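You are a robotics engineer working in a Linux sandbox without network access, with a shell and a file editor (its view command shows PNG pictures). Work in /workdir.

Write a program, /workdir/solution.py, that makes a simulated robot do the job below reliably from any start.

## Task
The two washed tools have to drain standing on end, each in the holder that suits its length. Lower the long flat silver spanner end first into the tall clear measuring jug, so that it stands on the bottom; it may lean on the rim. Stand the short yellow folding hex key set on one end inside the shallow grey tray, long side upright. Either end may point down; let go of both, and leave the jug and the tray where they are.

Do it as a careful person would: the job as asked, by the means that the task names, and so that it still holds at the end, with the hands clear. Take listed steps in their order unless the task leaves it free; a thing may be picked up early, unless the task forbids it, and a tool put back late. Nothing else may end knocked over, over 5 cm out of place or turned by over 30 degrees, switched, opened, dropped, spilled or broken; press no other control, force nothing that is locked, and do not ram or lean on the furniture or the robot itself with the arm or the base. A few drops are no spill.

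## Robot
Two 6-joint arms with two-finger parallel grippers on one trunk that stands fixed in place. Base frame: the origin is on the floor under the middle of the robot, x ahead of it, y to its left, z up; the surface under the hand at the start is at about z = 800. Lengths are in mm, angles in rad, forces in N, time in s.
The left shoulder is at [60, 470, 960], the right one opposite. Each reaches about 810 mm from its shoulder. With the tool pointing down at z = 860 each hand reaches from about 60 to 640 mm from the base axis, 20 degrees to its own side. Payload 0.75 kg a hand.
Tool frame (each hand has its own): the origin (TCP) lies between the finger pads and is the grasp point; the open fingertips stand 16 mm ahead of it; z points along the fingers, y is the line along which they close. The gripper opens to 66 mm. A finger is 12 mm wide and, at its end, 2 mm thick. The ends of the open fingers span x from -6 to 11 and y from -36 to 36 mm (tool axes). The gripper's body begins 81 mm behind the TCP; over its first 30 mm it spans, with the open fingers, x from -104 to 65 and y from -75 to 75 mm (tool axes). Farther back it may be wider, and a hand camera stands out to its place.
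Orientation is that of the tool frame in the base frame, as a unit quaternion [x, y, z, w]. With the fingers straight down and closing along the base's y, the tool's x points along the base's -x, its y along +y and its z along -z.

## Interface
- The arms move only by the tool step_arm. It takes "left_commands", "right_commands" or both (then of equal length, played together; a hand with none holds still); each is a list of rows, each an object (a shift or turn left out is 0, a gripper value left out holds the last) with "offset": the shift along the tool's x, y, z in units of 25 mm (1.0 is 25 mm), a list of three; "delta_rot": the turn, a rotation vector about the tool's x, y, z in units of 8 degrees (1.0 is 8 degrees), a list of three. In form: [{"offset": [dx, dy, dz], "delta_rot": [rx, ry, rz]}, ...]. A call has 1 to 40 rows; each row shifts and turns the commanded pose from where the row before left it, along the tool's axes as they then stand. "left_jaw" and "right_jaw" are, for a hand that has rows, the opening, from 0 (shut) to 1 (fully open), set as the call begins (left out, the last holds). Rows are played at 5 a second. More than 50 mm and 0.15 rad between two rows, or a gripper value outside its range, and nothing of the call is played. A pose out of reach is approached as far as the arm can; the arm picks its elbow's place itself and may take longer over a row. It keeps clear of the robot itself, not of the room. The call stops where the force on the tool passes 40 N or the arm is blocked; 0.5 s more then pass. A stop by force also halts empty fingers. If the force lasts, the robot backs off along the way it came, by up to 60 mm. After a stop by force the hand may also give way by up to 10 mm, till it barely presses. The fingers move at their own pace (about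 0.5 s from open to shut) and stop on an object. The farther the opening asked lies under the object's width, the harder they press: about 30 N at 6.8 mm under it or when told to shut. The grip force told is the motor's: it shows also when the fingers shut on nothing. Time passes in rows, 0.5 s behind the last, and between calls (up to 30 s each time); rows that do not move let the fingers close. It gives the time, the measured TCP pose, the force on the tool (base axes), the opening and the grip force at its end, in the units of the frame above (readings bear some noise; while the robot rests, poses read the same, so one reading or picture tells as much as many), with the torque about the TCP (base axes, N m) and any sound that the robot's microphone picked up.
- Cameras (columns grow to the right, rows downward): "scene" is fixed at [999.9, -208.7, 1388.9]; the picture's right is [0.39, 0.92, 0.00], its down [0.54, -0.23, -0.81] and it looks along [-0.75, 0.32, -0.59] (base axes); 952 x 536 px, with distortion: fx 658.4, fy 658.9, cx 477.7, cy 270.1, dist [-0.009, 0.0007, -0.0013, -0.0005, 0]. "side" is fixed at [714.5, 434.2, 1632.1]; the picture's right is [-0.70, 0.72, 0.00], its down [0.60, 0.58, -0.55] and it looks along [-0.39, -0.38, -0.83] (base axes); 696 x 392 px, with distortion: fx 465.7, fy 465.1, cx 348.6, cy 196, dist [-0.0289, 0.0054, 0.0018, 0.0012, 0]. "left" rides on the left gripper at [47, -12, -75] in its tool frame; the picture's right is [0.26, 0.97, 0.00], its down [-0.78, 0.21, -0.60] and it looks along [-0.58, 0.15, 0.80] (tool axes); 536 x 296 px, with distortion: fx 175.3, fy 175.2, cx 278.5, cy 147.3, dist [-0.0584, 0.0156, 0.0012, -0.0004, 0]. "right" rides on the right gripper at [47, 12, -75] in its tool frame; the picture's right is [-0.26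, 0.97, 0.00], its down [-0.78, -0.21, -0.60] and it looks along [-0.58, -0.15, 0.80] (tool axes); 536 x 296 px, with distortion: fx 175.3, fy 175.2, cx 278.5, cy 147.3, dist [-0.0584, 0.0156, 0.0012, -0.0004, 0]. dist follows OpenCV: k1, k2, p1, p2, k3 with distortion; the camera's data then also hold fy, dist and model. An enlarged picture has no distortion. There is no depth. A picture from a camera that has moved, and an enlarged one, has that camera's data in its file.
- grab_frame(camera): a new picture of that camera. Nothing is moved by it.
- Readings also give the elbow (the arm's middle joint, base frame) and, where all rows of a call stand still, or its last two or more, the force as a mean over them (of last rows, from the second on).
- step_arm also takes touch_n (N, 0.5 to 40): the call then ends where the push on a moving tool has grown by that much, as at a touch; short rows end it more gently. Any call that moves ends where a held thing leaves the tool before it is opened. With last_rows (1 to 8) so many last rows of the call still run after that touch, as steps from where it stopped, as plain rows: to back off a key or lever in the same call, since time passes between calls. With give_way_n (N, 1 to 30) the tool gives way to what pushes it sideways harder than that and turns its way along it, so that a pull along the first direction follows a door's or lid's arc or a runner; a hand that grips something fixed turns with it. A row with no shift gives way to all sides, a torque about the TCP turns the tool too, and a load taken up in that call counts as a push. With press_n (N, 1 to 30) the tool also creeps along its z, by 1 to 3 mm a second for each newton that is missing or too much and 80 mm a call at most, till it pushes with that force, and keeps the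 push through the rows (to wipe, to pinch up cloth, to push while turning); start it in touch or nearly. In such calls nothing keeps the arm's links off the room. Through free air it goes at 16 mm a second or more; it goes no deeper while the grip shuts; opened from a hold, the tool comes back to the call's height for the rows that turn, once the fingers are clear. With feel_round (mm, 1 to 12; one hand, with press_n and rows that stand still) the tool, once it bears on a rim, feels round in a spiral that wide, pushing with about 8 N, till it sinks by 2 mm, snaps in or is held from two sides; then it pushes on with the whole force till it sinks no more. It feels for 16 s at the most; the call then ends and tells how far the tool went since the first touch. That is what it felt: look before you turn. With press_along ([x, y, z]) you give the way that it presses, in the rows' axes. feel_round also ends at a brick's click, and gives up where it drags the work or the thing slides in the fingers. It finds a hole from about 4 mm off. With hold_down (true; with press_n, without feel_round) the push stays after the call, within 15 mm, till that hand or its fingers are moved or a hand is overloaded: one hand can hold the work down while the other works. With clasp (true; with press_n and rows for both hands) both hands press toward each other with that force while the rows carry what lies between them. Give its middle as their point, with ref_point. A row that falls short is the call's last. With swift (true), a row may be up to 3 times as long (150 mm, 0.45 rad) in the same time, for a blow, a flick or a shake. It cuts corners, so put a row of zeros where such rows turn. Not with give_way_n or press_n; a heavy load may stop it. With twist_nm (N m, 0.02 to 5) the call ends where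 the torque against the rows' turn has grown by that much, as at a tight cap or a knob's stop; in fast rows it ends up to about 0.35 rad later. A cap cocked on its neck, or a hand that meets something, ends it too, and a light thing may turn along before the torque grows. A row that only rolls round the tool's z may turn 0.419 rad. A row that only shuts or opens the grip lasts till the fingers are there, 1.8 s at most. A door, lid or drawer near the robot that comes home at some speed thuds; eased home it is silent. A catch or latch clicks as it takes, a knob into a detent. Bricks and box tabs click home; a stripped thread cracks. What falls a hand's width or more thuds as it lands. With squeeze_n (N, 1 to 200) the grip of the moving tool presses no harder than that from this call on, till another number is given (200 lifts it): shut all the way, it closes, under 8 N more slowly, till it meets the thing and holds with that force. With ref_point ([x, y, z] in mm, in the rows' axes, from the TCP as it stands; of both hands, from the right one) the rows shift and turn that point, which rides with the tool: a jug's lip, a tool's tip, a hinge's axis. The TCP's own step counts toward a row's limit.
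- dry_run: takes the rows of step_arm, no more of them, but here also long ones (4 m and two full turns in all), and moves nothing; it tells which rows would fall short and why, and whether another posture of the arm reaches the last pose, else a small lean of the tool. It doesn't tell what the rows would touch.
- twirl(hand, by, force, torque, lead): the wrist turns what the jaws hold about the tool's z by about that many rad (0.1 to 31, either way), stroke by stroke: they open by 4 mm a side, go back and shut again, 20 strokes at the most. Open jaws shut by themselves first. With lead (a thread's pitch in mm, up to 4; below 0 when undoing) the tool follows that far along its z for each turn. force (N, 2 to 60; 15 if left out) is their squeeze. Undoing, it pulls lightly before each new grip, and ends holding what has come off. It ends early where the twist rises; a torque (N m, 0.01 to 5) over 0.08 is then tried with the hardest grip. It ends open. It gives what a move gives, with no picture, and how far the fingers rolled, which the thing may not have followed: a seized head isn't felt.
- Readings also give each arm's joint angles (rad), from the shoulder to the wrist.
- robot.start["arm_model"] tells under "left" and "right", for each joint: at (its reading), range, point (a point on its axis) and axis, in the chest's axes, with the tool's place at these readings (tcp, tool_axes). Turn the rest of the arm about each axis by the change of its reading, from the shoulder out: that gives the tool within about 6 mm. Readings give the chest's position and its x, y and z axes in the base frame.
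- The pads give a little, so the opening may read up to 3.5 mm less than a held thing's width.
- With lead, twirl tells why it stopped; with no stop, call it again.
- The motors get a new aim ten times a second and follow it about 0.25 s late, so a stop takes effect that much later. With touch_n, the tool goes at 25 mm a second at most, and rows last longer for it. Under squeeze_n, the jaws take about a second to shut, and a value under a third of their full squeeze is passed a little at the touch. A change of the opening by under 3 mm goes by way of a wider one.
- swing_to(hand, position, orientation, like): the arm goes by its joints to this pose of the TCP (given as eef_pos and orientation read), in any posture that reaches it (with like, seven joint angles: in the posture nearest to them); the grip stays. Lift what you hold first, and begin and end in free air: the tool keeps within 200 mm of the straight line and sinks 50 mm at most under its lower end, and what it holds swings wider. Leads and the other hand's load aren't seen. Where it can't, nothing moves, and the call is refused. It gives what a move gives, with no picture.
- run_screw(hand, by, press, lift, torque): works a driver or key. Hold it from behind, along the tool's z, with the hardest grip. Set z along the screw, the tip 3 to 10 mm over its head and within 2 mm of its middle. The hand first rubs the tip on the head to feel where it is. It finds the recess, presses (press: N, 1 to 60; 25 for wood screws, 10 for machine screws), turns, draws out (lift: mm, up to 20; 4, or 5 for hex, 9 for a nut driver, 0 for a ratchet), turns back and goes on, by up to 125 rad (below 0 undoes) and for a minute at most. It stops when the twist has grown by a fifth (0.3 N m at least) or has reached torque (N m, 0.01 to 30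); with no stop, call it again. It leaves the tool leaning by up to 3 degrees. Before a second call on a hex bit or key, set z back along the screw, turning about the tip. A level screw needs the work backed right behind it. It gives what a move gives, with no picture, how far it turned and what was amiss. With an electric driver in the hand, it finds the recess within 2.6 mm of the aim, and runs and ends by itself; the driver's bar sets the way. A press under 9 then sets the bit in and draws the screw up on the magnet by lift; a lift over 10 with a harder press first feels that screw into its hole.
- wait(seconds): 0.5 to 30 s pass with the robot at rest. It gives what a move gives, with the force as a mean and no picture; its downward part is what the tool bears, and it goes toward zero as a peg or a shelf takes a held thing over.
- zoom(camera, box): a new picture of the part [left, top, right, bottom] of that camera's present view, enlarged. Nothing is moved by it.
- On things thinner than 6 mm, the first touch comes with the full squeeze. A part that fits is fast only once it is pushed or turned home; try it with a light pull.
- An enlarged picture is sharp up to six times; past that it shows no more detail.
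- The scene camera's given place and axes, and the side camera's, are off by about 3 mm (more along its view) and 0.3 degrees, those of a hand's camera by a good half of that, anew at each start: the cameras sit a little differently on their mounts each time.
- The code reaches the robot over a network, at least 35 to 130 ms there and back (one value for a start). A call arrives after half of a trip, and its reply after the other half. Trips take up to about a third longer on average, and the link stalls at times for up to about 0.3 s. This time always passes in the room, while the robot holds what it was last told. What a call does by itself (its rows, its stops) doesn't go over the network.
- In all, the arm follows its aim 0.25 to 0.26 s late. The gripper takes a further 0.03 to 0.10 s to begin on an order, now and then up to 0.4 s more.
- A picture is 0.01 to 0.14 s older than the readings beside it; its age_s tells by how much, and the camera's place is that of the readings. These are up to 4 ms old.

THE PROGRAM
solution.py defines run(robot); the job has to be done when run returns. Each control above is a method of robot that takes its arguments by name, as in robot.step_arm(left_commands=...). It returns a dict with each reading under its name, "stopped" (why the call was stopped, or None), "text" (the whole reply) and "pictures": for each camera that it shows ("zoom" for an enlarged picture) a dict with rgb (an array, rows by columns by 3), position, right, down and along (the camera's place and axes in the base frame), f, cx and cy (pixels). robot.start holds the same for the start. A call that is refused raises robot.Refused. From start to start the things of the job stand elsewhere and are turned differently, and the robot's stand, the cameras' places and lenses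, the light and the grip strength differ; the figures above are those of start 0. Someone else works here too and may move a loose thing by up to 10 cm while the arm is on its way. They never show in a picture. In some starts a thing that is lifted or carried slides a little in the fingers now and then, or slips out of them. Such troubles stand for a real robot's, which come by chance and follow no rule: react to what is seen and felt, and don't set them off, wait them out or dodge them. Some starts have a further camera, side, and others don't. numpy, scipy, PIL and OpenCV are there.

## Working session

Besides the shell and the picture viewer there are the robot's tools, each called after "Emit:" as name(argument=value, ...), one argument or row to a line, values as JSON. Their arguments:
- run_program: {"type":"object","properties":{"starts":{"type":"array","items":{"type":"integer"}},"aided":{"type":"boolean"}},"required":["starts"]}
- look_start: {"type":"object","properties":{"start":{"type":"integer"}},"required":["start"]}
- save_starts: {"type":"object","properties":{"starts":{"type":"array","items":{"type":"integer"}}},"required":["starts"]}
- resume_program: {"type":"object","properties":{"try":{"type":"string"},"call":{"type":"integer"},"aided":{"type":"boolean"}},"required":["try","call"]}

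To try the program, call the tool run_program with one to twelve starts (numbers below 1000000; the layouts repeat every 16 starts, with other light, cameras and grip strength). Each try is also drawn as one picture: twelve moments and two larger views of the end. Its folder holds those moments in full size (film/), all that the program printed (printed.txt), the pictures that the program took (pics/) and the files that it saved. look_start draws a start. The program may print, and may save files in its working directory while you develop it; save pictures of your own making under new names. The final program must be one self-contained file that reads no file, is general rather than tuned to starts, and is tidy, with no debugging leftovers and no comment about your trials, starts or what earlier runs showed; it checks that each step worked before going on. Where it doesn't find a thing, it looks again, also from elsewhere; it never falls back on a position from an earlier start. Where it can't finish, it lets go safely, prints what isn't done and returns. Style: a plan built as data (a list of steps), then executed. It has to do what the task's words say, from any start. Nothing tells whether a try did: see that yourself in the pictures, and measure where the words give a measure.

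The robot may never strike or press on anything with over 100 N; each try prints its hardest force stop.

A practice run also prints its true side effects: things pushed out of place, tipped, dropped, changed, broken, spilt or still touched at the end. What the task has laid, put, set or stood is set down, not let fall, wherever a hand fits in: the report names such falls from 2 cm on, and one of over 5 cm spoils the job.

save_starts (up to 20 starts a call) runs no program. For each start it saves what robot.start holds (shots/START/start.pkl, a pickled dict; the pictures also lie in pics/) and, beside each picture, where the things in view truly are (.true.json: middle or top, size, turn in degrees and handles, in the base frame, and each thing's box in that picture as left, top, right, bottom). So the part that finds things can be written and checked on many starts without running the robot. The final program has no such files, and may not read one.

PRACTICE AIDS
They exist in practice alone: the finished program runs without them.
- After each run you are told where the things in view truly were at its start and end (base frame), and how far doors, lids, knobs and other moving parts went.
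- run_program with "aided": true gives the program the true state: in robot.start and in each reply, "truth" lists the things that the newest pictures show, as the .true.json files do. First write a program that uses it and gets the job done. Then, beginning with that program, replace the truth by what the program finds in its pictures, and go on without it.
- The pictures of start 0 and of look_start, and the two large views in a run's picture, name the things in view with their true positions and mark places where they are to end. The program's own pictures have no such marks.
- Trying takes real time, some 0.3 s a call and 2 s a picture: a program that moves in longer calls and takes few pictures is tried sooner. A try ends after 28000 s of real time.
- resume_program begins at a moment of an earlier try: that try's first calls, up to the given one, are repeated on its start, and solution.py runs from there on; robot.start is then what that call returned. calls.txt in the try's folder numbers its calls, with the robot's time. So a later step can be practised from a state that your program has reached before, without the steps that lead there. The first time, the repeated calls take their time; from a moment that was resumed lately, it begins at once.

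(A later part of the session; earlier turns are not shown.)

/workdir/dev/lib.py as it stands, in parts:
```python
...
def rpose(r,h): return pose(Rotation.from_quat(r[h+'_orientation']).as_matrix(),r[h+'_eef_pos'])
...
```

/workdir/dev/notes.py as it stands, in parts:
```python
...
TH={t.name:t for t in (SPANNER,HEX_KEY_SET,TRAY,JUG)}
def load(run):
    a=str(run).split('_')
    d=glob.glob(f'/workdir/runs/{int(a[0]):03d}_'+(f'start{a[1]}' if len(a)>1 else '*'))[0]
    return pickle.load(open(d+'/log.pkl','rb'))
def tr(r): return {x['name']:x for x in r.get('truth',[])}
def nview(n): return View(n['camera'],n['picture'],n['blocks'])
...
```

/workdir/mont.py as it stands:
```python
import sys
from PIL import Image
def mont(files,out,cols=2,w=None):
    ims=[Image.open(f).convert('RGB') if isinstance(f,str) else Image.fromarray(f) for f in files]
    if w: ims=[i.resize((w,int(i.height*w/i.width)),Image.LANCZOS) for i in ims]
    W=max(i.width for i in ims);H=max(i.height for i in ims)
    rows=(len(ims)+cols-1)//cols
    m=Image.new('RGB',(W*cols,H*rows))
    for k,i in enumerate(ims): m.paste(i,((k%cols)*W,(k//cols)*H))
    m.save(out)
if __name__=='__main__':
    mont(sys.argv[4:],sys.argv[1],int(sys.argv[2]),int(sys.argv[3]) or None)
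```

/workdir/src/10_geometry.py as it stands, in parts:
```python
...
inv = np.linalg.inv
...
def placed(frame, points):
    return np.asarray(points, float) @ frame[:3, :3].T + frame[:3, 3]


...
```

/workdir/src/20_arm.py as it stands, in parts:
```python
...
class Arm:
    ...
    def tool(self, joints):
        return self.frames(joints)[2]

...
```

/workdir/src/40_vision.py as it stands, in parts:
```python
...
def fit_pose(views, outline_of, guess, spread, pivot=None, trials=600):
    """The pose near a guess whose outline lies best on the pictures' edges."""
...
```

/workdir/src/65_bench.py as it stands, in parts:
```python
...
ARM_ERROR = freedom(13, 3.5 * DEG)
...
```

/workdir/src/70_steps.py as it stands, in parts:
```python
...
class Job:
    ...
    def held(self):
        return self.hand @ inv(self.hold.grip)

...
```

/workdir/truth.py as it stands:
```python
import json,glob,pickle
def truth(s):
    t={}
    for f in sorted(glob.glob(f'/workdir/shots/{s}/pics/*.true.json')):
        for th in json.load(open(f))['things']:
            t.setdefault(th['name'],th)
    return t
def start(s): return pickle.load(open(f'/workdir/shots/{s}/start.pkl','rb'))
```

```bash
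cd /workdir/dev; cat ev.py; cat notes.py; cat t21.py; python3 ev.py 18_75 55 140
```

```text
from notes import *
# event log: steps, setbacks, true places whenever they change
L=load(sys.argv[1]);a,b=(int(sys.argv[2]),int(sys.argv[3])) if len(sys.argv)>3 else (0,9999)
last={}
starts={}
for t in L['trace']: starts.setdefault(t['first']+1,[]).append(t)
notes={}
for i,n in enumerate(L['notes']): notes.setdefault(n['call'],[]).append((i,n))
for i,(n,k,r) in enumerate(L['log'],1):
    out=[]
    for t in starts.get(i,[]): out.append(f"== {t['step']} {t.get('costs','')} {t['hold'] and t['hold'][0]} {t.get('setback','')[:60]}")
    if n=='step_arm':
        s='left' if 'left_commands' in k else 'right'
        out.append(f"{i} t{r['time']:.0f} {s[0]} {len(k[s+'_commands'])}r{' press' if 'press_n' in k else ''} {np.round(r[s+'_eef_pos']).astype(int)} F{np.round(r[s+'_force']).astype(int)} g{r[s+'_finger_gap']} {(r['stopped'] or '')[:50]}")
    ch=[]
    for name,x in tr(r).items():
        if name in('spanner','jug','hex key set','clip tray'):
            p=np.array([*(x.get('centre') or x['top']),x['yaw'],x.get('tilt',0)])
            if name in last and abs(p-last[name]).max()>2.5: ch.append(f"{name[:4]}{p.astype(int)}");last[name]=p
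            last.setdefault(name,p)
    if ch: out.append(f"   {i} true "+' '.join(ch))
    for j,m in notes.get(i,[]):
        d=m['fitted'][:3,3]-m['guess'][:3,3]
        out.append(f"   {i} #{j} {m['camera'][:2]} {m['thing'][:4]} {m['support']:.2f}/{m['seen']:.2f} d{d.round(0).astype(int)} r{np.degrees(apart(m['guess'],m['fitted'])[1]):.0f}")
    if a<=i<=b and out: print('\n'.join(out))
from lib import *
import os,re
TH={t.name:t for t in (SPANNER,HEX_KEY_SET,TRAY,JUG)}
def load(run):
    a=str(run).split('_')
    d=glob.glob(f'/workdir/runs/{int(a[0]):03d}_'+(f'start{a[1]}' if len(a)>1 else '*'))[0]
    return pickle.load(open(d+'/log.pkl','rb'))
def tr(r): return {x['name']:x for x in r.get('truth',[])}
def nview(n): return View(n['camera'],n['picture'],n['blocks'])
def nimg(n,W=536,i=''):
    v=nview(n);fn=getattr(TH[n['thing']],n.get('fn','outline'));k=min(W/v.open.shape[1],W*.66/v.open.shape[0])
    im=draw(v,[(fn,n['guess'],(255,255,0)),(fn,n['fitted'],(255,0,255))],k,shade=True)
    im=np.pad(im,((0,max(0,int(W*.56)-im.shape[0])),(0,max(0,W-im.shape[1])),(0,0)))
    cv2.putText(im,f"{i} {n['tag']} {n['support']:.2f} {n['seen']:.2f}",(4,14),0,.5,(255,255,255),1);return im
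def table(L):
    for i,n in enumerate(L['notes']):
        d=n['fitted'][:3,3]-n['guess'][:3,3]
        print(f"{i:2d} c{n['call']:3d} {n['tag']:22s} {n['camera']:5s} {n['thing'][:4]} {n['support']:.2f} {n['seen']:.2f} d{d.round(0)} r{np.degrees(n['guess'][:3,:3]@rotation_between(n['guess'],n['fitted'])).round(0)}")
if __name__=='__main__':
    L=load(sys.argv[1]);N=L['notes']
    if len(sys.argv)==2: table(L);sys.exit()
    I=range(len(N)) if sys.argv[2]=='all' else [j for p in sys.argv[2].split(',') for j in (range(int(p.split('-')[0]),int(p.split('-')[1])+1) if '-' in p else [int(p)])]
    W=int(sys.argv[3]) if len(sys.argv)>3 else 480
    mont([nimg(N[i],W,i) for i in I],'/workdir/pics/a.png',max(1,1920//W))
from notes import *
for d in sorted(glob.glob('/workdir/runs/0*')):
    run=d.split('/')[-1].replace('start','')
    if int(run[:3])<int(sys.argv[1]): continue
    L=load(run)
    for t in L['trace']:
        if t['step']=='hex:lower_into_holder' and t['hold']:
            s,grip,up=t['hold'];r=[q[2] for q in L['log'][:t['last']] if q[0]=='step_arm'][-1]
            x=[tr(q[2])['hex key set'] for q in L['log'][:t['last']] if 'hex key set' in tr(q[2])]
            if not x: continue
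            x=x[-1]
            H=rpose(r,s);held=H@inv(grip);u=held[:3,:3]@up;ua=t['aim'][:3,:3].T@u
            toward=unit(-H[:3,2]*(1,1,0))
            lo=t['first'];zs=[(int(q[2][s+'_eef_pos'][2]),int(q[2][s+'_force'][2])) for q in L['log'][lo:t['last']] if q[0]=='step_arm']
            pre=np.array(x['centre'])-held[:3,3]
            print(run,s[0],'true tilt',x.get('tilt'),'read lean',round(np.degrees(np.arccos(u[2])),1),'toward',round(np.degrees(u@toward),1),'in aim',round(np.degrees(np.arccos(ua[2])),1),'aim tilt',round(np.degrees(np.arccos(t['aim'][2,2])),1),'true-read',pre.round(0),zs,t.get('setback','')[:10])
== spa:let_go  right 
55 t95 r 1r [452  -2 952] F[-1 -1  0] g35.6 
   55 true span[453 -10 900  75  55] jug[450 -31 804   4   0]
56 t97 r 8r [444 -50 984] F[16 13 -4] g35.6 
57 t98 r 1r [443 -51 984] F[17 12 -2] g65.7 
== spa:check_standing  right 
58 t106 r 37r [  55 -221 1095] F[ 0 13  7] g65.7 
   60 #25 sc jug 0.76/1.00 d[-1 -3  0] r1
   60 #26 sc span 0.95/1.00 d[-3 -3  3] r11
== hex:survey  None 
   62 #27 sc hex  0.91/1.00 d[-2  3  0] r1
   63 #28 sc tray 0.77/1.00 d[0 0 0] r0
== hex:choose_hold [2.4] left 
== hex:reach_for_tool  left 
64 t122 l 30r [489 191 874] F[ 4 -2  6] g66.0 
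   65 #29 le hex  0.82/1.00 d[-12  15  -8] r6
== hex:straddle_tool  left 
66 t123 l 3r [514 238 864] F[ 3 -3  5] g66.0 
67 t124 l 1r [513 239 863] F[ 3 -4  5] g60.1 
   68 #30 le hex  0.91/1.00 d[ 6 -1  2] r1
69 t126 l 7r [517 241 820] F[-8  5  4] g60.1 
   70 #31 le hex  0.91/1.00 d[ 4  3 -1] r1
== hex:grip_tool  left 
71 t128 l 1r [518 241 819] F[ 1 -3  7] g35.3 
== hex:lift_tool  left 
72 t130 l 7r [512 246 853] F[ -1   1 -11] g35.3 
   72 true hex [538 254 848  43   2]
   73 #32 le hex  0.88/0.77 d[0 2 0] r1
== hex:carry_to_holder  left 
74 t139 l 28r [384 155 981] F[ 4 -1  3] g35.3 
   74 true hex [366 144 928  16  83]
   75 #33 le hex  0.61/0.76 d[0 0 2] r1
   75 #34 le tray 0.95/0.31 d[14 -5 -2] r3
== hex:hover_over_holder  left 
76 t140 l 3r [388 152 951] F[ 4 -1  3] g35.3 
   76 true hex [369 143 898  25  83]
   77 #35 le hex  0.59/0.77 d[ 0  0 -1] r1
   77 #36 le tray 1.00/0.24 d[1 3 1] r1
   78 #37 sc tray 0.80/0.74 d[0 0 0] r0
== hex:lower_into_holder  left the hex key set does not stand well on the bottom of the tra
79 t142 l 2r [388 152 934] F[2 0 4] g35.3 
   79 true hex [369 143 881  29  83]
   80 #38 le hex  0.60/0.79 d[ 0  0 -5] r1
   80 #39 le tray 1.00/0.20 d[1 1 1] r0
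81 t143 l 2r [389 152 918] F[ 3 -2  3] g35.3 
   81 true hex [370 143 865  21  83]
   82 #40 le hex  0.60/0.76 d[0 0 0] r1
   82 #41 le tray 1.00/0.20 d[1 3 1] r0
83 t145 l 5r press [390 152 911] F[ 1  1 11] g35.3 
   83 true hex [370 143 858  20  83]
84 t147 l 5r press [390 152 911] F[-1  1  7] g35.3 
   85 #42 le hex  0.61/0.73 d[0 0 4] r0
   85 #43 le tray 0.99/0.18 d[1 3 0] r0
== hex:find_holder  left the tray is not seen past the arm
87 t150 l 4r [386 155 927] F[ -2   1 -11] g35.3 
   87 true hex [366 147 875  48  84]
88 t151 l 3r [389 154 953] F[ -2   0 -11] g35.3 
   88 true hex [371 145 900  30  83]
   90 #44 sc tray 0.60/0.83 d[-3  1  0] r0
   91 #45 sc tray 0.36/1.00 d[1 3 0] r2
   92 #46 sc tray 0.34/1.00 d[ 5 -4  0] r1
== hex:lay_down  left 
94 t163 l 35r [522 236 902] F[ 3 -3  5] g35.3 
   94 true hex [547 244 899  44   3]
95 t165 l 6r [522 240 853] F[ 4 -2  7] g35.6 
   95 true hex [545 245 859  44  20]
96 t167 l 5r press [519 241 844] F[-7  4  6] g35.6 
   96 true hex [542 246 853  44  25]
97 t168 l 5r press [519 240 841] F[-6  2  6] g35.6 
98 t170 l 5r press [520 240 840] F[-1 -2  7] g35.6 
   98 true hex [542 245 850  45  27]
== hex:back_off  left 
99 t171 l 1r [520 240 838] F[ 2 -1  5] g66.0 
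   99 true hex [533 265 814  83   0]
100 t173 l 9r [504 224 897] F[ 0  3 -8] g66.0 
101 t174 l 1r [504 224 898] F[ 0  1 -8] g66.0 
== hex:survey  left 
102 t181 l 30r [  54  221 1089] F[  1 -12   8] g66.0 
   104 #47 sc hex  0.88/1.00 d[2 0 0] r1
   105 #48 sc tray 0.76/1.00 d[0 0 0] r0
== hex:choose_hold [2.4] left 
== hex:reach_for_tool  left 
106 t196 l 40r [518 186 871] F[-26  21  -1] g66.0 
   107 #49 le hex  0.84/1.00 d[-9  7 -6] r6
== hex:straddle_tool  left 
108 t198 l 3r [520 245 846] F[ 26 -17  -4] g66.0 
109 t199 l 1r [520 245 846] F[ 2 -2 -6] g60.1 
   110 #50 le hex  0.90/1.00 d[5 1 1] r1
111 t200 l 4r [533 244 842] F[-1 -1  3] g60.1 
112 t202 l 4r [529 246 825] F[ 5 -4  5] g60.1 
   113 #51 le hex  0.85/1.00 d[2 1 0] r1
== hex:grip_tool  left 
114 t203 l 1r [528 246 823] F[ 6 -4  7] g35.6 
== hex:lift_tool  left the hex key set has left the fingers
115 t206 l 7r [524 249 858] F[-1 -1 -9] g0.0 
== hex:lay_down  left 
== hex:back_off  left 
117 t208 l 1r [525 249 860] F[-2  1 -8] g65.7 
118 t211 l 9r [530 227 961] F[-14  10  -3] g65.7 
119 t212 l 1r [532 225 957] F[ 9 -5  2] g65.7 
== hex:survey  left 
120 t220 l 38r [  56  220 1089] F[  1 -10   6] g65.7 
   122 #52 sc hex  0.87/1.00 d[2 0 0] r0
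   123 #53 sc tray 0.77/1.00 d[0 0 0] r1
== hex:choose_hold [5.0] left 
== hex:reach_for_tool  left 
124 t235 l 40r [515 189 870] F[-24  20  -1] g65.7 
   125 #54 le hex  0.84/1.00 d[-9  7 -6] r6
== hex:straddle_tool  left 
126 t236 l 3r [517 247 845] F[ 24 -16  -4] g65.7 
127 t237 l 1r [517 247 845] F[ 13 -10  -4] g59.8 
   128 #55 le hex  0.90/1.00 d[5 1 1] r1
129 t239 l 4r [528 247 840] F[ 5 -3  4] g59.8 
130 t240 l 3r [526 247 825] F[-3  1  3] g59.8 
   131 #56 le hex  0.84/1.00 d[1 1 0] r1
== hex:grip_tool  left 
132 t242 l 1r [525 247 824] F[ 4 -4  5] g35.6 
== hex:lift_tool  left the hex key set has left the fingers
133 t244 l 7r [520 251 861] F[ 7 -5 -6] g0.0 
   133 true hex [525 266 814  81   0]
== hex:lay_down  left 
== hex:back_off  left 
135 t247 l 1r [521 250 863] F[-3  2 -7] g66.0 
136 t249 l 9r [525 227 964] F[-26  18  -7] g66.0 
137 t250 l 1r [525 227 965] F[-26  18  -7] g66.0 
== hex:survey  left 
138 t258 l 34r [  59  218 1085] F[  0 -13   8] g66.0 
   140 #57 sc hex  0.92/1.00 d[ 2 -1  0] r0
```

```bash
cd /workdir/dev; python3 notes.py 18_75 31,32,33,38,42,43,44,51,56 620; python3 ev.py 18_75 140 230
```

```text
   140 #57 sc hex  0.92/1.00 d[ 2 -1  0] r0
   141 #58 sc tray 0.76/1.00 d[0 0 0] r0
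== hex:choose_hold [4.5] left 
== hex:reach_for_tool  left 
142 t272 l 29r [536 333 876] F[3 0 6] g66.0 
   143 #59 le hex  0.97/1.00 d[ 7  1 17] r6
== hex:straddle_tool  left 
144 t273 l 3r [531 297 879] F[-13   3   0] g66.0 
145 t274 l 1r [532 296 879] F[-6  2  2] g60.1 
   146 #60 le hex  0.81/1.00 d[-3 -1 -4] r0
147 t276 l 6r [535 292 842] F[4 0 5] g60.1 
   148 #61 le hex  0.88/1.00 d[ 3  3 -2] r1
== hex:grip_tool  left 
149 t278 l 1r [535 292 841] F[4 0 7] g35.6 
== hex:lift_tool  left 
150 t280 l 7r [528 293 873] F[  0   1 -10] g35.6 
   150 true hex [518 267 845  82   3]
   151 #62 le hex  0.97/0.82 d[-1 -1  0] r1
== hex:carry_to_holder  left 
152 t289 l 32r [386 163 967] F[3 1 4] g35.6 
   152 true hex [ 362  146  922 -152   82]
   153 #63 le hex  0.69/0.81 d[0 1 1] r1
   153 #64 le tray 0.97/0.27 d[17 -7 -4] r3
== hex:hover_over_holder  left 
154 t290 l 3r [391 156 941] F[3 0 3] g35.6 
   154 true hex [ 366  139  896 -152   83]
   155 #65 le hex  0.72/0.81 d[0 0 0] r0
   155 #66 le tray 1.00/0.20 d[1 3 0] r0
   156 #67 sc tray 0.80/0.77 d[0 0 0] r0
== hex:lower_into_holder  left the hex key set does not stand well on the bottom of the tra
157 t292 l 2r [392 156 923] F[4 0 4] g35.6 
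   157 true hex [ 366  139  877 -150   83]
   158 #68 le hex  0.72/0.81 d[0 0 0] r1
   158 #69 le tray 1.00/0.18 d[2 5 0] r0
159 t293 l 2r [392 157 903] F[-4  3  7] g35.6 
   159 true hex [ 364  140  858 -151   84]
   160 #70 le hex  0.67/0.81 d[0 0 0] r0
   160 #71 le tray 0.97/0.16 d[2 6 0] r0
161 t295 l 5r press [393 156 903] F[-5  3  8] g35.6 
   162 #72 le hex  0.67/0.81 d[0 0 0] r0
   162 #73 le tray 0.85/0.16 d[2 6 0] r0
== hex:find_holder  left the tray is not seen past the arm
164 t298 l 4r [391 158 917] F[ 10  -4 -10] g35.6 
   164 true hex [ 363  143  872 -136   84]
165 t299 l 2r [391 158 940] F[ -2   1 -11] g35.6 
   165 true hex [ 365  141  895 -143   83]
   167 #74 sc tray 0.58/0.90 d[-3  2  0] r0
   168 #75 sc tray 0.36/1.00 d[1 7 0] r2
   169 #76 sc tray 0.33/1.00 d[ 6 -3  0] r0
   170 true hex [ 365  141  898 -146   83]
== hex:lay_down  left 
171 t313 l 40r [538 291 940] F[4 0 4] g35.3 
   171 true hex [529 257 913  81   4]
172 t314 l 1r [539 291 922] F[4 1 4] g35.3 
   172 true hex [529 256 895  81   4]
173 t316 l 6r [536 290 866] F[4 0 4] g35.3 
   173 true hex [525 256 838  81   3]
174 t317 l 5r press [536 290 851] F[2 0 4] g35.3 
   174 true hex [524 256 823  80   2]
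175 t319 l 5r press [537 290 844] F[-1  2 10] g35.6 
   175 true hex [525 255 816  81   2]
176 t320 l 5r press [537 289 843] F[-2  1  7] g35.3 
== hex:back_off  left 
177 t321 l 1r [535 289 842] F[5 0 6] g66.0 
178 t324 l 9r [534 316 899] F[-1  0 -8] g66.0 
179 t324 l 1r [534 316 900] F[-1 -1 -8] g66.0 
== hex:survey  left 
180 t331 l 31r [  59  221 1086] F[  2 -12   6] g66.0 
   182 #77 sc hex  0.88/1.00 d[2 0 0] r0
   183 #78 sc tray 0.77/1.00 d[0 0 0] r0
== hex:choose_hold [8.0] left 
== hex:reach_for_tool  left 
184 t346 l 40r [471 207 892] F[-17  15  -2] g66.0 
185 t347 l 3r [508 182 874] F[-21  17  -1] g66.0 
   186 #79 le hex  0.84/1.00 d[-9  7 -5] r6
== hex:straddle_tool  left 
187 t349 l 3r [512 237 846] F[ 23 -16  -3] g66.0 
188 t350 l 1r [513 237 846] F[ 22 -14  -3] g60.1 
   189 #80 le hex  0.87/1.00 d[5 1 1] r1
190 t351 l 4r [522 235 839] F[ 6 -5  4] g60.1 
191 t352 l 3r [519 238 827] F[ 4 -3  5] g60.1 
   192 #81 le hex  0.85/1.00 d[1 1 0] r1
== hex:grip_tool  left 
193 t354 l 1r [518 239 826] F[0 0 5] g35.6 
== hex:lift_tool  left 
194 t356 l 7r [513 242 857] F[ -1   1 -10] g35.6 
   194 true hex [519 261 846  81   3]
   195 #82 le hex  0.86/0.78 d[0 0 0] r1
== hex:carry_to_holder  left 
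196 t364 l 27r [382 161 976] F[3 0 4] g35.6 
   196 true hex [361 147 927  26  83]
   197 #83 le hex  0.69/0.81 d[0 1 1] r0
   197 #84 le tray 0.93/0.31 d[16 -8 -3] r3
== hex:hover_over_holder  left 
198 t365 l 3r [392 154 947] F[2 0 4] g35.6 
   198 true hex [369 139 898  26  83]
   199 #85 le hex  0.69/0.79 d[ 0 -1  0] r0
   199 #86 le tray 1.00/0.20 d[1 3 1] r0
   200 #87 sc tray 0.79/0.79 d[0 0 0] r0
== hex:lower_into_holder  left the hex key set does not stand well on the bottom of the tra
201 t367 l 2r [392 152 927] F[4 1 4] g35.6 
   201 true hex [368 138 878  25  84]
   202 #88 le hex  0.71/0.80 d[0 0 0] r1
   202 #89 le tray 1.00/0.18 d[2 5 0] r1
203 t368 l 2r [390 152 907] F[ 2 -1  6] g35.6 
   203 true hex [364 138 858  26  84]
   204 #90 le hex  0.70/0.80 d[0 0 0] r0
   204 #91 le tray 1.00/0.16 d[3 8 0] r1
205 t370 l 5r press [390 152 907] F[2 0 8] g35.6 
   206 #92 le hex  0.70/0.79 d[1 0 0] r0
   206 #93 le tray 0.99/0.16 d[3 7 0] r1
== hex:find_holder  left the tray is not seen past the arm
208 t374 l 4r [389 155 920] F[ -2   1 -11] g35.6 
   208 true hex [363 142 872  52  84]
209 t375 l 3r [389 155 944] F[ 4 -2 -9] g35.6 
   209 true hex [366 140 895  28  83]
   211 #94 sc tray 0.59/0.92 d[-3  2  0] r0
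   212 #95 sc tray 0.36/1.00 d[1 3 0] r2
   213 #96 sc tray 0.32/1.00 d[ 4 -2  0] r2
== hex:lay_down  left 
215 t388 l 36r [522 239 909] F[ 5 -2  4] g35.6 
   215 true hex [529 256 896  80   5]
216 t389 l 6r [517 239 852] F[ 4 -2  4] g35.6 
   216 true hex [524 256 838  80   4]
217 t391 l 5r press [517 238 836] F[ 4 -3  3] g35.6 
   217 true hex [524 255 822  80   4]
218 t392 l 5r press [517 238 828] F[ 0 -1  6] g35.6 
   218 true hex [525 255 816  80   3]
219 t394 l 5r press [517 238 827] F[-2  0  6] g35.6 
== hex:back_off  left 
220 t395 l 1r [517 238 825] F[ 1 -1  5] g66.0 
   220 true hex [524 255 814  80   0]
221 t397 l 8r [513 220 886] F[-4  4 -8] g66.0 
222 t398 l 1r [514 220 887] F[-4  5 -7] g66.0 
== hex:clear_away  left 
223 t407 l 38r [  55  222 1091] F[  0 -13   8] g66.0 
```

View /workdir/pics/a.png

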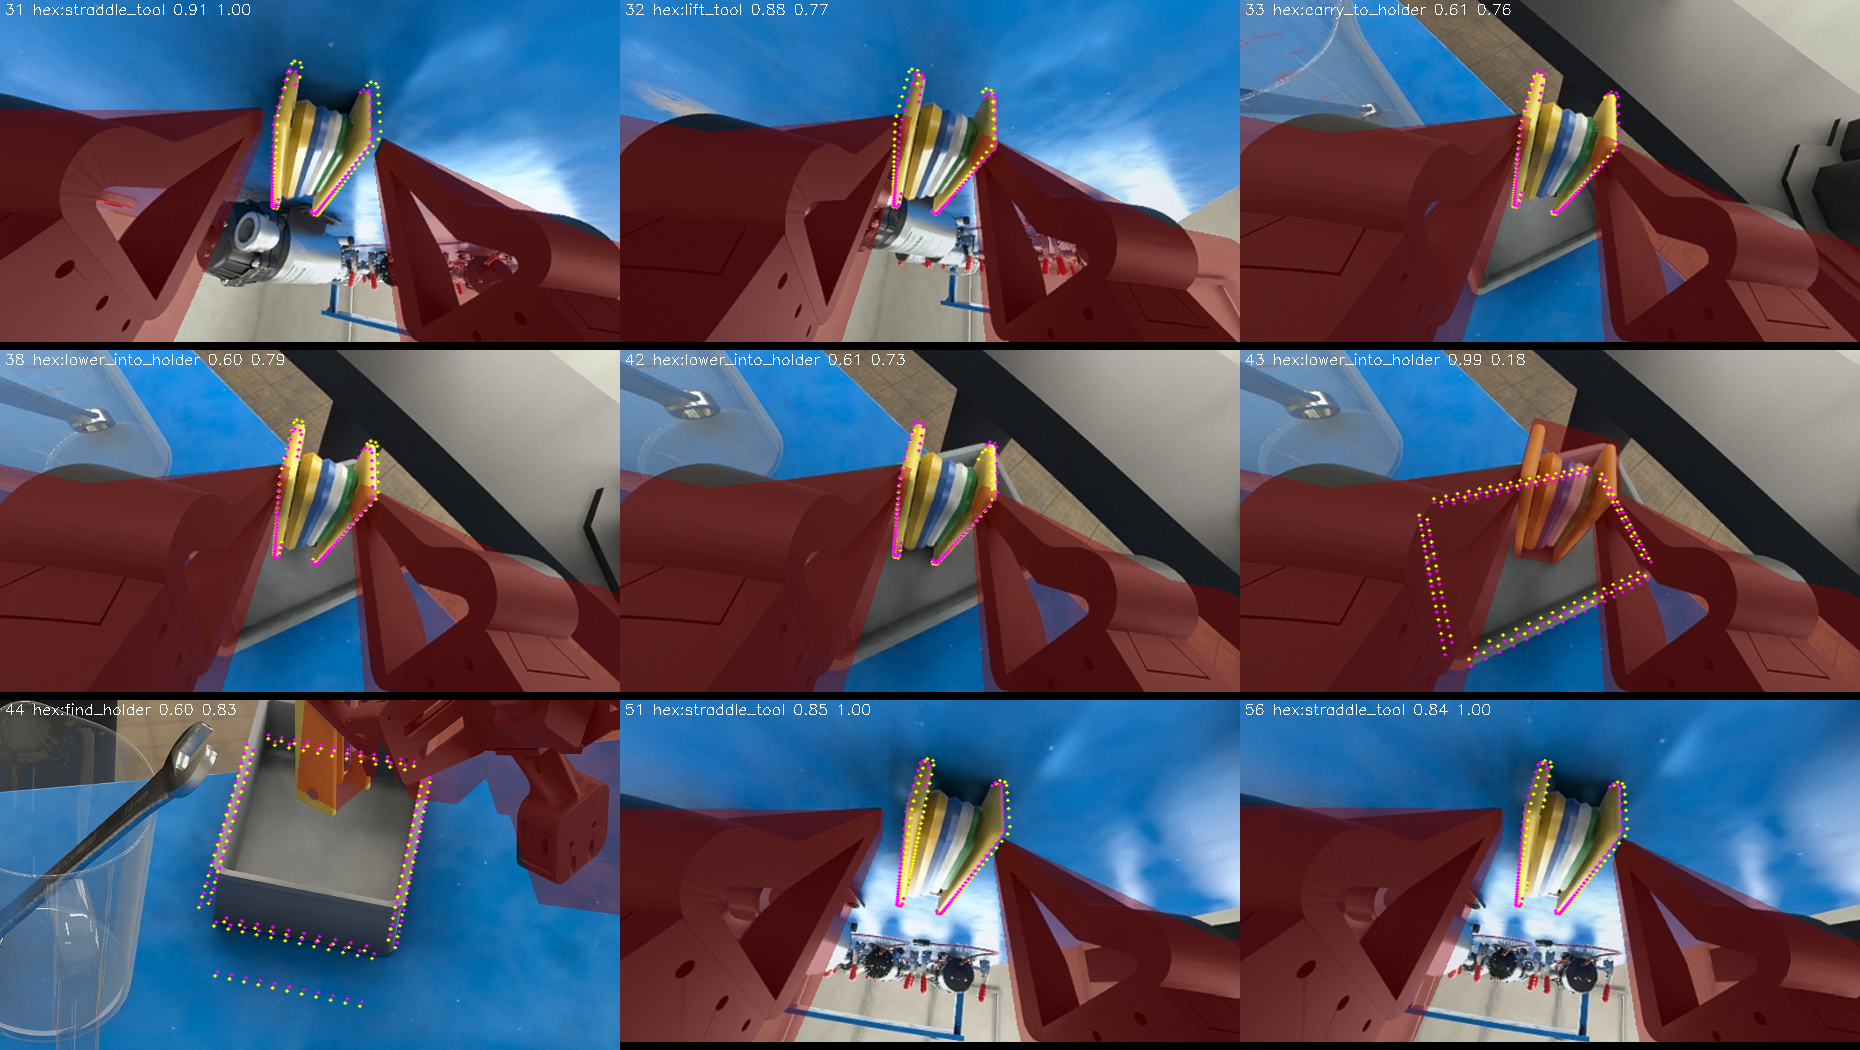

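```bash
cd /workdir/dev; ls ../runs; cat > t24.py <<'EOF'
from notes import *
# at touch-down: estimated foot in the holder's frame against the truth
for d in sorted(glob.glob('/workdir/runs/0*')):
    run=d.split('/')[-1].replace('start','')
    if int(run[:3])<int(sys.argv[1]): continue
    try: L=load(run)
    except Exception: continue
    for t in L['trace']:
        if t['step']==sys.argv[2]+':lower_into_holder' and t['hold']:
            s,grip,up=t['hold'];r=[q[2] for q in L['log'][:t['last']] if q[0]=='step_arm'][-1]
            name='hex key set' if sys.argv[2]=='hex' else 'spanner'; tool=TH[name]; hn='tray' if sys.argv[2]=='hex' else 'jug'
            x=[tr(q[2])[name] for q in L['log'][:t['last']] if name in tr(q[2])]
            if not x or hn not in t['things']: continue
            x=x[-1]
            H=rpose(r,s);held=H@inv(grip);fr=inv(t['aim'])@held
            est=t['things'][hn]@fr
            foot=placed(fr,-tool.half[0]*up)
            n=[n for n in L['notes'] if n['thing']==hn and n['camera']==s and n['call']<=t['last']]
            print(run,int(run[4:])%16,s[0],'tilt',x.get('tilt'),'foot',foot.round(0),'true-read',(np.array(x['centre'])-held[:3,3]).round(0),'true-est',(np.array(x['centre'])-est[:3,3]).round(0),'seen',[round(m['seen'],2) for m in n[-5:]],t.get('setback','')[:10])
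EOF
python3 t24.py 10 hex
```

```text
002_start0
003_start0
004_start0
005_start0
006_start0
007_start0
008_start5
009_start2
010_start2
011_start0
012_start1
012_start13
012_start4
012_start6
013_start5
013_start6
013_start7
014_start15
014_start5
014_start7
014_start8
015_start18
015_start19
015_start25
015_start26
015_start27
015_start28
015_start30
015_start31
016_start26
016_start31
016_start32
016_start33
016_start36
016_start37
016_start38
016_start39
016_start40
016_start45
017_start50
017_start53
017_start55
017_start56
017_start58
017_start61
017_start62
017_start63
018_start64
018_start65
018_start67
018_start68
018_start70
018_start71
018_start73
018_start74
018_start75
018_start76Traceback (most recent call last):
  File "/workdir/dev/t24.py", line 8, in <module>
    for t in L['trace']:
             ~^^^^^^^^^
KeyError: 'trace'
```

```bash
cd /workdir/dev; python3 t24.py 14 hex
```

```text
014_5 5 l tilt 91 foot [  1. -11.  -9.] true-read [13.  2. 10.] true-est [ 1.  3. 14.] seen [0.33, 0.4, 0.39, 0.34, 0.55] the tray s
014_5 5 l tilt 88 foot [ 4. -6. -9.] true-read [14.  2.  9.] true-est [ 6.  3. 14.] seen [0.35, 0.38, 0.34, 0.34, 0.55] 
014_7 7 l tilt 89 foot [-1.  6.  7.] true-read [-4. -3. -5.] true-est [-3. -1. -2.] seen [0.33, 0.29, 0.22, 0.31, 0.32] 
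014_8 8 l tilt 89 foot [11. -6.  5.] true-read [-10.  -0. -10.] true-est [ 1. -4. -1.] seen [0.29, 0.2, 0.2, 0.34, 0.35] 
015_18 2 l tilt 90 foot [-6. -2.  6.] true-read [ 6. -1.  4.] true-est [-3.  1. -1.] seen [0.21, 0.25, 0.29, 0.38, 0.42] 
015_19 3 l tilt 92 foot [-1. 13. -5.] true-read [ -0. -13.   9.] true-est [ 2. 11.  9.] seen [0.41, 0.39, 0.32, 0.31, 0.31] 
015_25 9 l tilt 89 foot [0. 5. 6.] true-read [-17. -14. -10.] true-est [-5. -3. -1.] seen [0.35, 0.32, 0.32, 0.39, 0.37] 
015_26 10 l tilt 93 foot [ 1. -3.  8.] true-read [7. 2. 9.] true-est [10. -4. -3.] seen [0.21, 0.3, 0.31, 0.38, 0.43] 
015_27 11 l tilt 84 foot [-0.  2. 29.] true-read [-17.  -2. -21.] true-est [ -3.  -4. -23.] seen [0.31, 0.22, 0.18, 0.16, 0.16] the hex ke
015_27 11 l tilt 86 foot [ 4.  6. 16.] true-read [-19.  -3. -19.] true-est [  4.  -5. -11.] seen [0.29, 0.21, 0.18, 0.25, 0.3] 
015_28 12 l tilt 89 foot [ 3. -1.  4.] true-read [ 4. 12. -3.] true-est [-1.  5.  1.] seen [0.28, 0.22, 0.28, 0.3, 0.36] 
015_30 14 l tilt 91 foot [-0. -4.  5.] true-read [ 6. -0.  6.] true-est [ 4. -0. -0.] seen [0.23, 0.23, 0.22, 0.38, 0.42] 
015_31 15 l tilt 90 foot [ 3. -1.  4.] true-read [ 3. -2.  1.] true-est [ 2. -6.  0.] seen [0.27, 0.28, 0.32, 0.33, 0.41] 
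016_26 10 l tilt 92 foot [ 4. -2.  8.] true-read [6. 1. 8.] true-est [ 9. -4. -3.] seen [np.float64(0.23), np.float64(0.28), np.float64(0.29), np.float64(0.35), np.float64(0.4)] 
016_31 15 l tilt 90 foot [16. -0.  6.] true-read [ 0. -1.  1.] true-est [ 2. -5. -1.] seen [np.float64(0.29), np.float64(0.25), np.float64(0.29), np.float64(0.33), np.float64(0.41)] 
016_32 0 l tilt 90 foot [19. -3.  5.] true-read [-4. -7. -2.] true-est [-1.  3. -2.] seen [np.float64(0.25), np.float64(0.19), np.float64(0.26), np.float64(0.33), np.float64(0.39)] 
016_33 1 l tilt 91 foot [-0. -7.  1.] true-read [ 3. -3.  7.] true-est [-12.  -4.   4.] seen [np.float64(0.27), np.float64(0.36), np.float64(0.34), np.float64(0.36), np.float64(0.44)] 
016_36 4 l tilt 90 foot [-4.  1.  4.] true-read [-5. -1. -6.] true-est [ 6. -1.  0.] seen [np.float64(0.25), np.float64(0.26), np.float64(0.28), np.float64(0.35), np.float64(0.39)] 
016_37 5 l tilt 90 foot [-1. 11. 10.] true-read [14. -2.  7.] true-est [13. -1. -5.] seen [np.float64(0.29), np.float64(0.36), np.float64(0.25), np.float64(0.37), np.float64(0.35)] 
016_38 6 l tilt 89 foot [ 3. -4.  3.] true-read [-2. 10. -4.] true-est [-0. -4.  1.] seen [np.float64(0.22), np.float64(0.21), np.float64(0.22), np.float64(0.32), np.float64(0.4)] 
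016_39 7 l tilt 90 foot [-2.  4.  7.] true-read [-5. -1. -4.] true-est [-1. -0. -2.] seen [np.float64(0.33), np.float64(0.27), np.float64(0.21), np.float64(0.31), np.float64(0.31)] 
016_40 8 l tilt 89 foot [ 8. -8.  4.] true-read [-10.  -2. -10.] true-est [ 4. -4.  0.] seen [np.float64(0.26), np.float64(0.2), np.float64(0.18), np.float64(0.22), np.float64(0.32)] 
016_45 13 l tilt 91 foot [-12.  -3.  -4.] true-read [ 7.  0. 16.] true-est [ 9. 12.  8.] seen [np.float64(0.28), np.float64(0.24), np.float64(0.21), np.float64(0.24), np.float64(0.45)] 
017_50 2 l tilt 90 foot [-5. -1.  6.] true-read [ 5. -1.  6.] true-est [22. -8. -2.] seen [np.float64(0.31), np.float64(0.2), np.float64(0.18), np.float64(0.16), np.float64(0.34)] 
017_55 7 l tilt 91 foot [-1.  4.  7.] true-read [-5. -2. -4.] true-est [ 3. -7. -3.] seen [np.float64(0.3), np.float64(0.28), np.float64(0.22), np.float64(0.29), np.float64(0.29)] 
017_56 8 l tilt 90 foot [-3. -1.  6.] true-read [  4. -11.  -1.] true-est [-6.  2. -1.] seen [np.float64(0.33), np.float64(0.24), np.float64(0.22), np.float64(0.22), np.float64(0.35)] 
017_61 13 l tilt 93 foot [-2. -3.  5.] true-read [11. -0.  8.] true-est [-1. -3. -0.] seen [np.float64(0.38), np.float64(0.25), np.float64(0.29), np.float64(0.29), np.float64(0.29)] 
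017_62 14 l tilt 91 foot [ 3. -0.  5.] true-read [ 3.  3. -1.] true-est [-4.  4. -0.] seen [np.float64(0.22), np.float64(0.29), np.float64(0.35), np.float64(0.39), np.float64(0.45)] 
017_63 15 l tilt 91 foot [-2.  3.  5.] true-read [ 0. -3.  1.] true-est [-2. -4. -0.] seen [np.float64(0.25), np.float64(0.25), np.float64(0.29), np.float64(0.32), np.float64(0.4)] 
018_64 0 l tilt 90 foot [14. -5.  2.] true-read [-5. -4. -1.] true-est [3. 3. 1.] seen [np.float64(0.31), np.float64(0.21), np.float64(0.18), np.float64(0.2), np.float64(0.35)] 
018_65 1 l tilt 91 foot [-2. -2.  6.] true-read [ 2. -0.  2.] true-est [-6. -1. -1.] seen [np.float64(0.28), np.float64(0.33), np.float64(0.32), np.float64(0.34), np.float64(0.41)] 
018_67 3 l tilt 90 foot [ 2. -4.  5.] true-read [ -9. -14.  -4.] true-est [-5. -2. -1.] seen [np.float64(0.38), np.float64(0.3), np.float64(0.27), np.float64(0.32), np.float64(0.35)] 
018_68 4 l tilt 90 foot [ 1. -3.  5.] true-read [-8. -2. -4.] true-est [ 1. -4. -0.] seen [np.float64(0.28), np.float64(0.25), np.float64(0.25), np.float64(0.26), np.float64(0.31)] 
018_70 6 l tilt 91 foot [-1. -2.  6.] true-read [9. 8. 2.] true-est [-4. -1. -2.] seen [np.float64(0.35), np.float64(0.33), np.float64(0.28), np.float64(0.25), np.float64(0.3)] 
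018_71 7 l tilt 90 foot [-0.  4.  7.] true-read [-3.  2. -5.] true-est [-1. -3. -2.] seen [np.float64(0.28), np.float64(0.35), np.float64(0.37), np.float64(0.37), np.float64(0.4)] 
018_73 9 l tilt 88 foot [-0.  4.  5.] true-read [-19. -12.  -7.] true-est [-1.  0. -1.] seen [np.float64(0.34), np.float64(0.29), np.float64(0.27), np.float64(0.36), np.float64(0.36)] 
018_74 10 l tilt 93 foot [ 2. -5.  3.] true-read [14.  9. 15.] true-est [28. 25.  1.] seen [np.float64(0.27), np.float64(0.25), np.float64(0.17), np.float64(0.19), np.float64(0.33)] 
018_75 11 l tilt 83 foot [-1.  2. 28.] true-read [-14.   0. -22.] true-est [ -2.  -2. -23.] seen [np.float64(0.31), np.float64(0.24), np.float64(0.2), np.float64(0.2), np.float64(0.18)] the hex ke
018_75 11 l tilt 84 foot [ 1.  1. 33.] true-read [-20.  -1. -24.] true-est [ -6.  -7. -27.] seen [np.float64(0.27), np.float64(0.2), np.float64(0.18), np.float64(0.16), np.float64(0.16)] the hex ke
018_75 11 l tilt 84 foot [ 2.  2. 32.] true-read [-18.  -1. -23.] true-est [ -5.  -7. -26.] seen [np.float64(0.31), np.float64(0.2), np.float64(0.18), np.float64(0.16), np.float64(0.16)] the hex ke
018_76 12 l tilt 91 foot [ 2. -4.  6.] true-read [ 1. 10. -6.] true-est [ 6.  1. -1.] seen [np.float64(0.25), np.float64(0.27), np.float64(0.29), np.float64(0.29), np.float64(0.38)] 
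```

```bash
cd /workdir/dev; cat lib.py; cat > t25.py <<'EOF'
from notes import *
import time
# multi-view holder fit against the truth
kind=sys.argv[2];name='hex key set' if kind=='hex' else 'spanner'; tool=TH[name]; hn='tray' if kind=='hex' else 'jug';holder=TH[hn];tn='clip tray' if kind=='hex' else 'jug'
for d in sorted(glob.glob('/workdir/runs/0*')):
    run=d.split('/')[-1].replace('start','')
    if int(run[:3])<int(sys.argv[1]): continue
    L=load(run)
    for ti,t in enumerate(L['trace']):
        if t['step']==kind+':lower_into_holder' and t['hold'] and hn in t['things']:
            s,grip,up=t['hold'];r=[q[2] for q in L['log'][:t['last']] if q[0]=='step_arm'][-1]
            x=[tr(q[2])[name] for q in L['log'][:t['last']] if name in tr(q[2])]
            h=[tr(q[2])[tn] for q in L['log'][:t['first']] if tn in tr(q[2])]
            if not x: continue
            x=x[-1];h=h[-1];place=t['things'][hn]
            hp=np.array(h.get('centre') or h['top']);perr=(place[:2,3]-hp[:2])
            held=rpose(r,s)@inv(grip)
            first=L['trace'][ti-2]['first']
            N=[n for n in L['notes'] if n['thing']==hn and n['camera']==s and first<=n['call']<=t['last']]
            views=[nview(n) for n in N]
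            true=np.array(x['centre'])+np.r_[perr,0]
            def err(aim): return (true-(place@inv(aim)@held)[:3,3]).round().astype(int)
            def tilt(aim):
                return round(np.degrees(np.arcsin(abs((place@inv(aim)@held)[2,0])))-(90-abs(90-x.get('tilt',0))))
            out=[];t0=time.process_time()
            for k in (2,3,len(views)):
                f=fit_pose(views[:k],holder.outline,place,ARM_ERROR,N[0]['args'][0][1],2000)
                out.append(f"{err(f.pose)} {tilt(f.pose)} {f.support:.2f}")
            print(run,int(run[4:])%16,'perr',perr.round().astype(int),'seq',err(t['aim']),tilt(t['aim']),'| multi',' | '.join(out),f'{time.process_time()-t0:.1f}s',flush=True)
EOF
python3 t25.py 15 hex
```

```text
import glob,sys,pickle,time
sys.path[:0]=['/workdir','/workdir/dev']
from truth import truth,start
from mont import mont
for f in sorted(glob.glob('/workdir/src/*.py')): exec(compile(open(f).read(),f,'exec'))
np.set_printoptions(precision=2,suppress=True,linewidth=170)
def rpose(r,h): return pose(Rotation.from_quat(r[h+'_orientation']).as_matrix(),r[h+'_eef_pos'])
def rq(r,h): return np.delete(np.array(r[h+'_joint angles']),2)
def true_poses(t):
    o={}
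    if 'spanner' in t: o[SPANNER]=pose(turn(Z,t['spanner']['yaw']*DEG),t['spanner']['centre'])
    if 'hex key set' in t: o[HEX_KEY_SET]=pose(turn(Z,t['hex key set']['yaw']*DEG),t['hex key set']['centre'])
    if 'clip tray' in t: o[TRAY]=pose(turn(Z,t['clip tray']['yaw']*DEG+np.pi/2),np.array(t['clip tray']['top'])-4*Z)
    if 'jug' in t: o[JUG]=pose(turn(Z,t['jug']['yaw']*DEG),np.array(t['jug']['top'])-4*Z)
    return o
def draw(view,items,k=1,shade=True):
    im=view.picture['rgb'].copy()
    if shade: im[view.open<.5]=im[view.open<.5]*.6+np.array([60,0,0])
    im=cv2.resize(im,None,fx=k,fy=k,interpolation=cv2.INTER_CUBIC)
    for fn,T,col in items:
        for o,P,px,n in view.trace(fn,T):
            for u in px:
                if np.isfinite(u).all(): cv2.circle(im,tuple(int(a) for a in np.round(((u+.5)*k-.5)*8)),9,col,-1,cv2.LINE_AA,3)
    return im
def yaw_of(T): return np.degrees(np.arctan2(T[1,0],T[0,0]))
015_18 2 perr [ 4 -2] seq [ 1 -1 -1] -1 | multi [23 -3  7] -2 0.89 | [6 0 2] -1 0.97 | [-1  2 -2] -3 0.96 1.7s
015_19 3 perr [-1 10] seq [ 0 20  9] 1 | multi [-4 -1  9] 0 1.00 | [-4 -2  7] 0 1.00 | [-4 -3  5] 0 0.85 1.6s
015_25 9 perr [6 1] seq [ 1 -2 -1] 1 | multi [-2 -7  0] 0 1.00 | [-2 -5 -1] 0 1.00 | [-3 -4 -2] -2 0.95 1.6s
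015_26 10 perr [-6  5] seq [ 4  1 -3] 2 | multi [7 4 4] 2 1.00 | [7 4 1] 1 1.00 | [5 2 1] 1 0.95 1.6s
015_27 11 perr [-2 -1] seq [ -5  -6 -23] 5 | multi [ -6  -6 -27] 5 0.96 | [ -6  -3 -28] 5 0.97 | [-9 -1 -4] 5 0.87 1.8s
015_27 11 perr [-2 -1] seq [  1  -6 -11] 2 | multi [ -3  -9 -20] 2 0.95 | [ -4  -6 -26] 1 0.84 | [-3 -3 -4] 3 0.87 1.7s
015_28 12 perr [ 3 -4] seq [2 0 1] 0 | multi [7 8 2] 0 1.00 | [ 4  4 -4] -1 1.00 | [ 2  1 -3] -1 0.98 1.8s
015_30 14 perr [-2  0] seq [2 0 0] 0 | multi [24  4  4] -2 0.96 | [22  3  0] -2 0.97 | [ 1  1 -1] 0 1.00 1.8s
015_31 15 perr [-3  5] seq [-1 -1  0] -1 | multi [ 1 -1  0] -1 0.99 | [ 1 -1  0] -1 1.00 | [ 1 -1  0] -1 1.00 1.6s
016_26 10 perr [-6  5] seq [ 4  1 -3] 2 | multi [7 3 5] 1 1.00 | [6 3 4] 1 1.00 | [4 1 0] -2 0.95 1.6s
016_31 15 perr [-3  5] seq [-1  0 -1] -2 | multi [13 -1 -2] -1 0.87 | [-4  0  4] -1 1.00 | [-1  0 -1] -2 0.99 1.6s
016_32 0 perr [ 2 -4] seq [ 1 -1 -2] -2 | multi [18 -2 -7] -1 0.98 | [ 2 -2  1] 0 1.00 | [ 0 -2 -2] 0 1.00 1.4s
016_33 1 perr [11  1] seq [-1 -3  4] 0 | multi [ 5 -2  0] 1 0.81 | [ 5 -2 -1] 0 0.81 | [ 0 -2  2] -1 0.81 1.5s
016_36 4 perr [-7 -1] seq [-2 -2  0] -1 | multi [-2 -4 -1] -1 1.00 | [-2 -4 -1] -1 1.00 | [-1 -3 -1] -1 1.00 1.6s
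016_37 5 perr [0 2] seq [14  1 -5] -2 | multi [-5  7 -5] -2 1.00 | [-5  6 -6] -2 1.00 | [-4  6 -3] -1 0.93 2.0s
016_38 6 perr [2 4] seq [2 0 1] 0 | multi [-10  22   2] -2 0.98 | [-10  21   1] -2 0.98 | [ 3  1 -1] 0 0.97 1.8s
016_39 7 perr [ 0 -2] seq [ 0 -2 -2] -1 | multi [ -8  -4 -39] -3 0.88 | [ -9  -4 -39] -3 0.89 | [-4 -4 -2] -3 0.94 1.7s
016_40 8 perr [-3  4] seq [0 0 0] 0 | multi [ 6 -2 -5] 0 0.96 | [ 8 -2  0] 0 0.99 | [-1 -1  1] -1 0.96 1.8s
016_45 13 perr [-3 -6] seq [5 5 8] -1 | multi [6 0 3] 0 0.96 | [6 0 3] 0 0.97 | [ 6 -2  6] -5 0.94 2.0s
017_50 2 perr [-1  3] seq [22 -5 -2] 0 | multi [24 -3  8] 0 0.96 | [25 -3  9] 0 0.97 | [ 8 -1  0] -5 0.93 2.0s
017_55 7 perr [-2  4] seq [ 0 -3 -3] 0 | multi [ -5  -7 -20] 0 0.92 | [ -5  -6 -22] -1 0.91 | [-3 -5 -4] -2 0.92 2.1s
017_56 8 perr [ 5 -2] seq [-1  0 -1] -1 | multi [-1  1 -8] -1 0.97 | [-3  2  2] 0 1.00 | [-2  2  0] -3 0.99 2.1s
017_61 13 perr [0 3] seq [-1  0  0] 2 | multi [ 8  3 -7] 2 0.95 | [  9   4 -22] 2 0.84 | [ 7  3 -5] 1 0.88 1.6s
017_62 14 perr [ 5 -4] seq [1 0 0] 0 | multi [ 4  2 -2] 1 0.94 | [1 2 3] 0 0.92 | [ 1  2 -2] -1 0.93 1.6s
017_63 15 perr [1 2] seq [-1 -2  0] 0 | multi [ 0 -2  1] 1 1.00 | [ 0 -2  0] 0 1.00 | [-1 -2 -1] 1 1.00 1.8s
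018_64 0 perr [ 2 -4] seq [ 5 -1  1] -2 | multi [18 -2  7] -1 0.94 | [20 -2 14] -2 0.96 | [ 0 -2 -2] -1 1.00 1.3s
018_65 1 perr [7 0] seq [ 1  0 -1] 0 | multi [ 4 -1  1] -1 0.80 | [ 4 -1  1] -1 0.80 | [ 2  0 -4] 0 0.80 1.7s
018_67 3 perr [ 4 -1] seq [-1 -3 -1] 0 | multi [-1 -5  2] -1 0.99 | [ 0 -6  1] -1 1.00 | [-2 -5 -1] -2 0.96 1.7s
018_68 4 perr [-2  1] seq [-1 -2  0] 0 | multi [-2 -5  3] 0 1.00 | [-3 -4  0] -1 1.00 | [-4 -3  0] -2 0.99 1.7s
018_70 6 perr [ 5 -1] seq [ 1 -1 -2] 1 | multi [ 0  0 -3] 0 1.00 | [ 1  0 -2] 0 1.00 | [ 1  0 -3] -1 1.00 1.6s
018_71 7 perr [-1  2] seq [-2 -1 -2] -1 | multi [-4 -4 -1] -1 1.00 | [-4 -3 -2] -1 1.00 | [-7  2 -2] -5 0.99 1.6s
018_73 9 perr [ 2 -3] seq [ 0 -2 -1] 1 | multi [-3 -7 -2] 2 1.00 | [-2 -6  0] 1 1.00 | [-4 -4 -1] -1 0.94 1.6s
018_74 10 perr [-6 -4] seq [22 21  1] 2 | multi [ 8 12  3] 0 1.00 | [ 8 12  1] 1 0.99 | [-1  5  4] 0 0.95 1.3s
018_75 11 perr [-2  0] seq [ -4  -2 -23] 6 | multi [  3  -6 -27] 6 0.92 | [ -6   0 -30] 6 0.99 | [  6  -4 -23] 6 0.91 1.2s
018_75 11 perr [-2  0] seq [ -8  -7 -27] 5 | multi [ -9  -5 -30] 5 0.99 | [ -9  -3 -34] 5 0.99 | [ -7  -2 -30] 5 0.92 1.3s
018_75 11 perr [-2  0] seq [ -7  -8 -26] 5 | multi [ -7  -5 -29] 5 0.95 | [ -9  -3 -36] 5 0.98 | [-3 -2 -1] 4 0.82 1.5s
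018_76 12 perr [-4 -1] seq [ 2  0 -1] 0 | multi [ 5  4 -1] 0 0.99 | [ 4  4 -1] 0 0.99 | [ 4  3 -1] -1 0.93 1.9s
```

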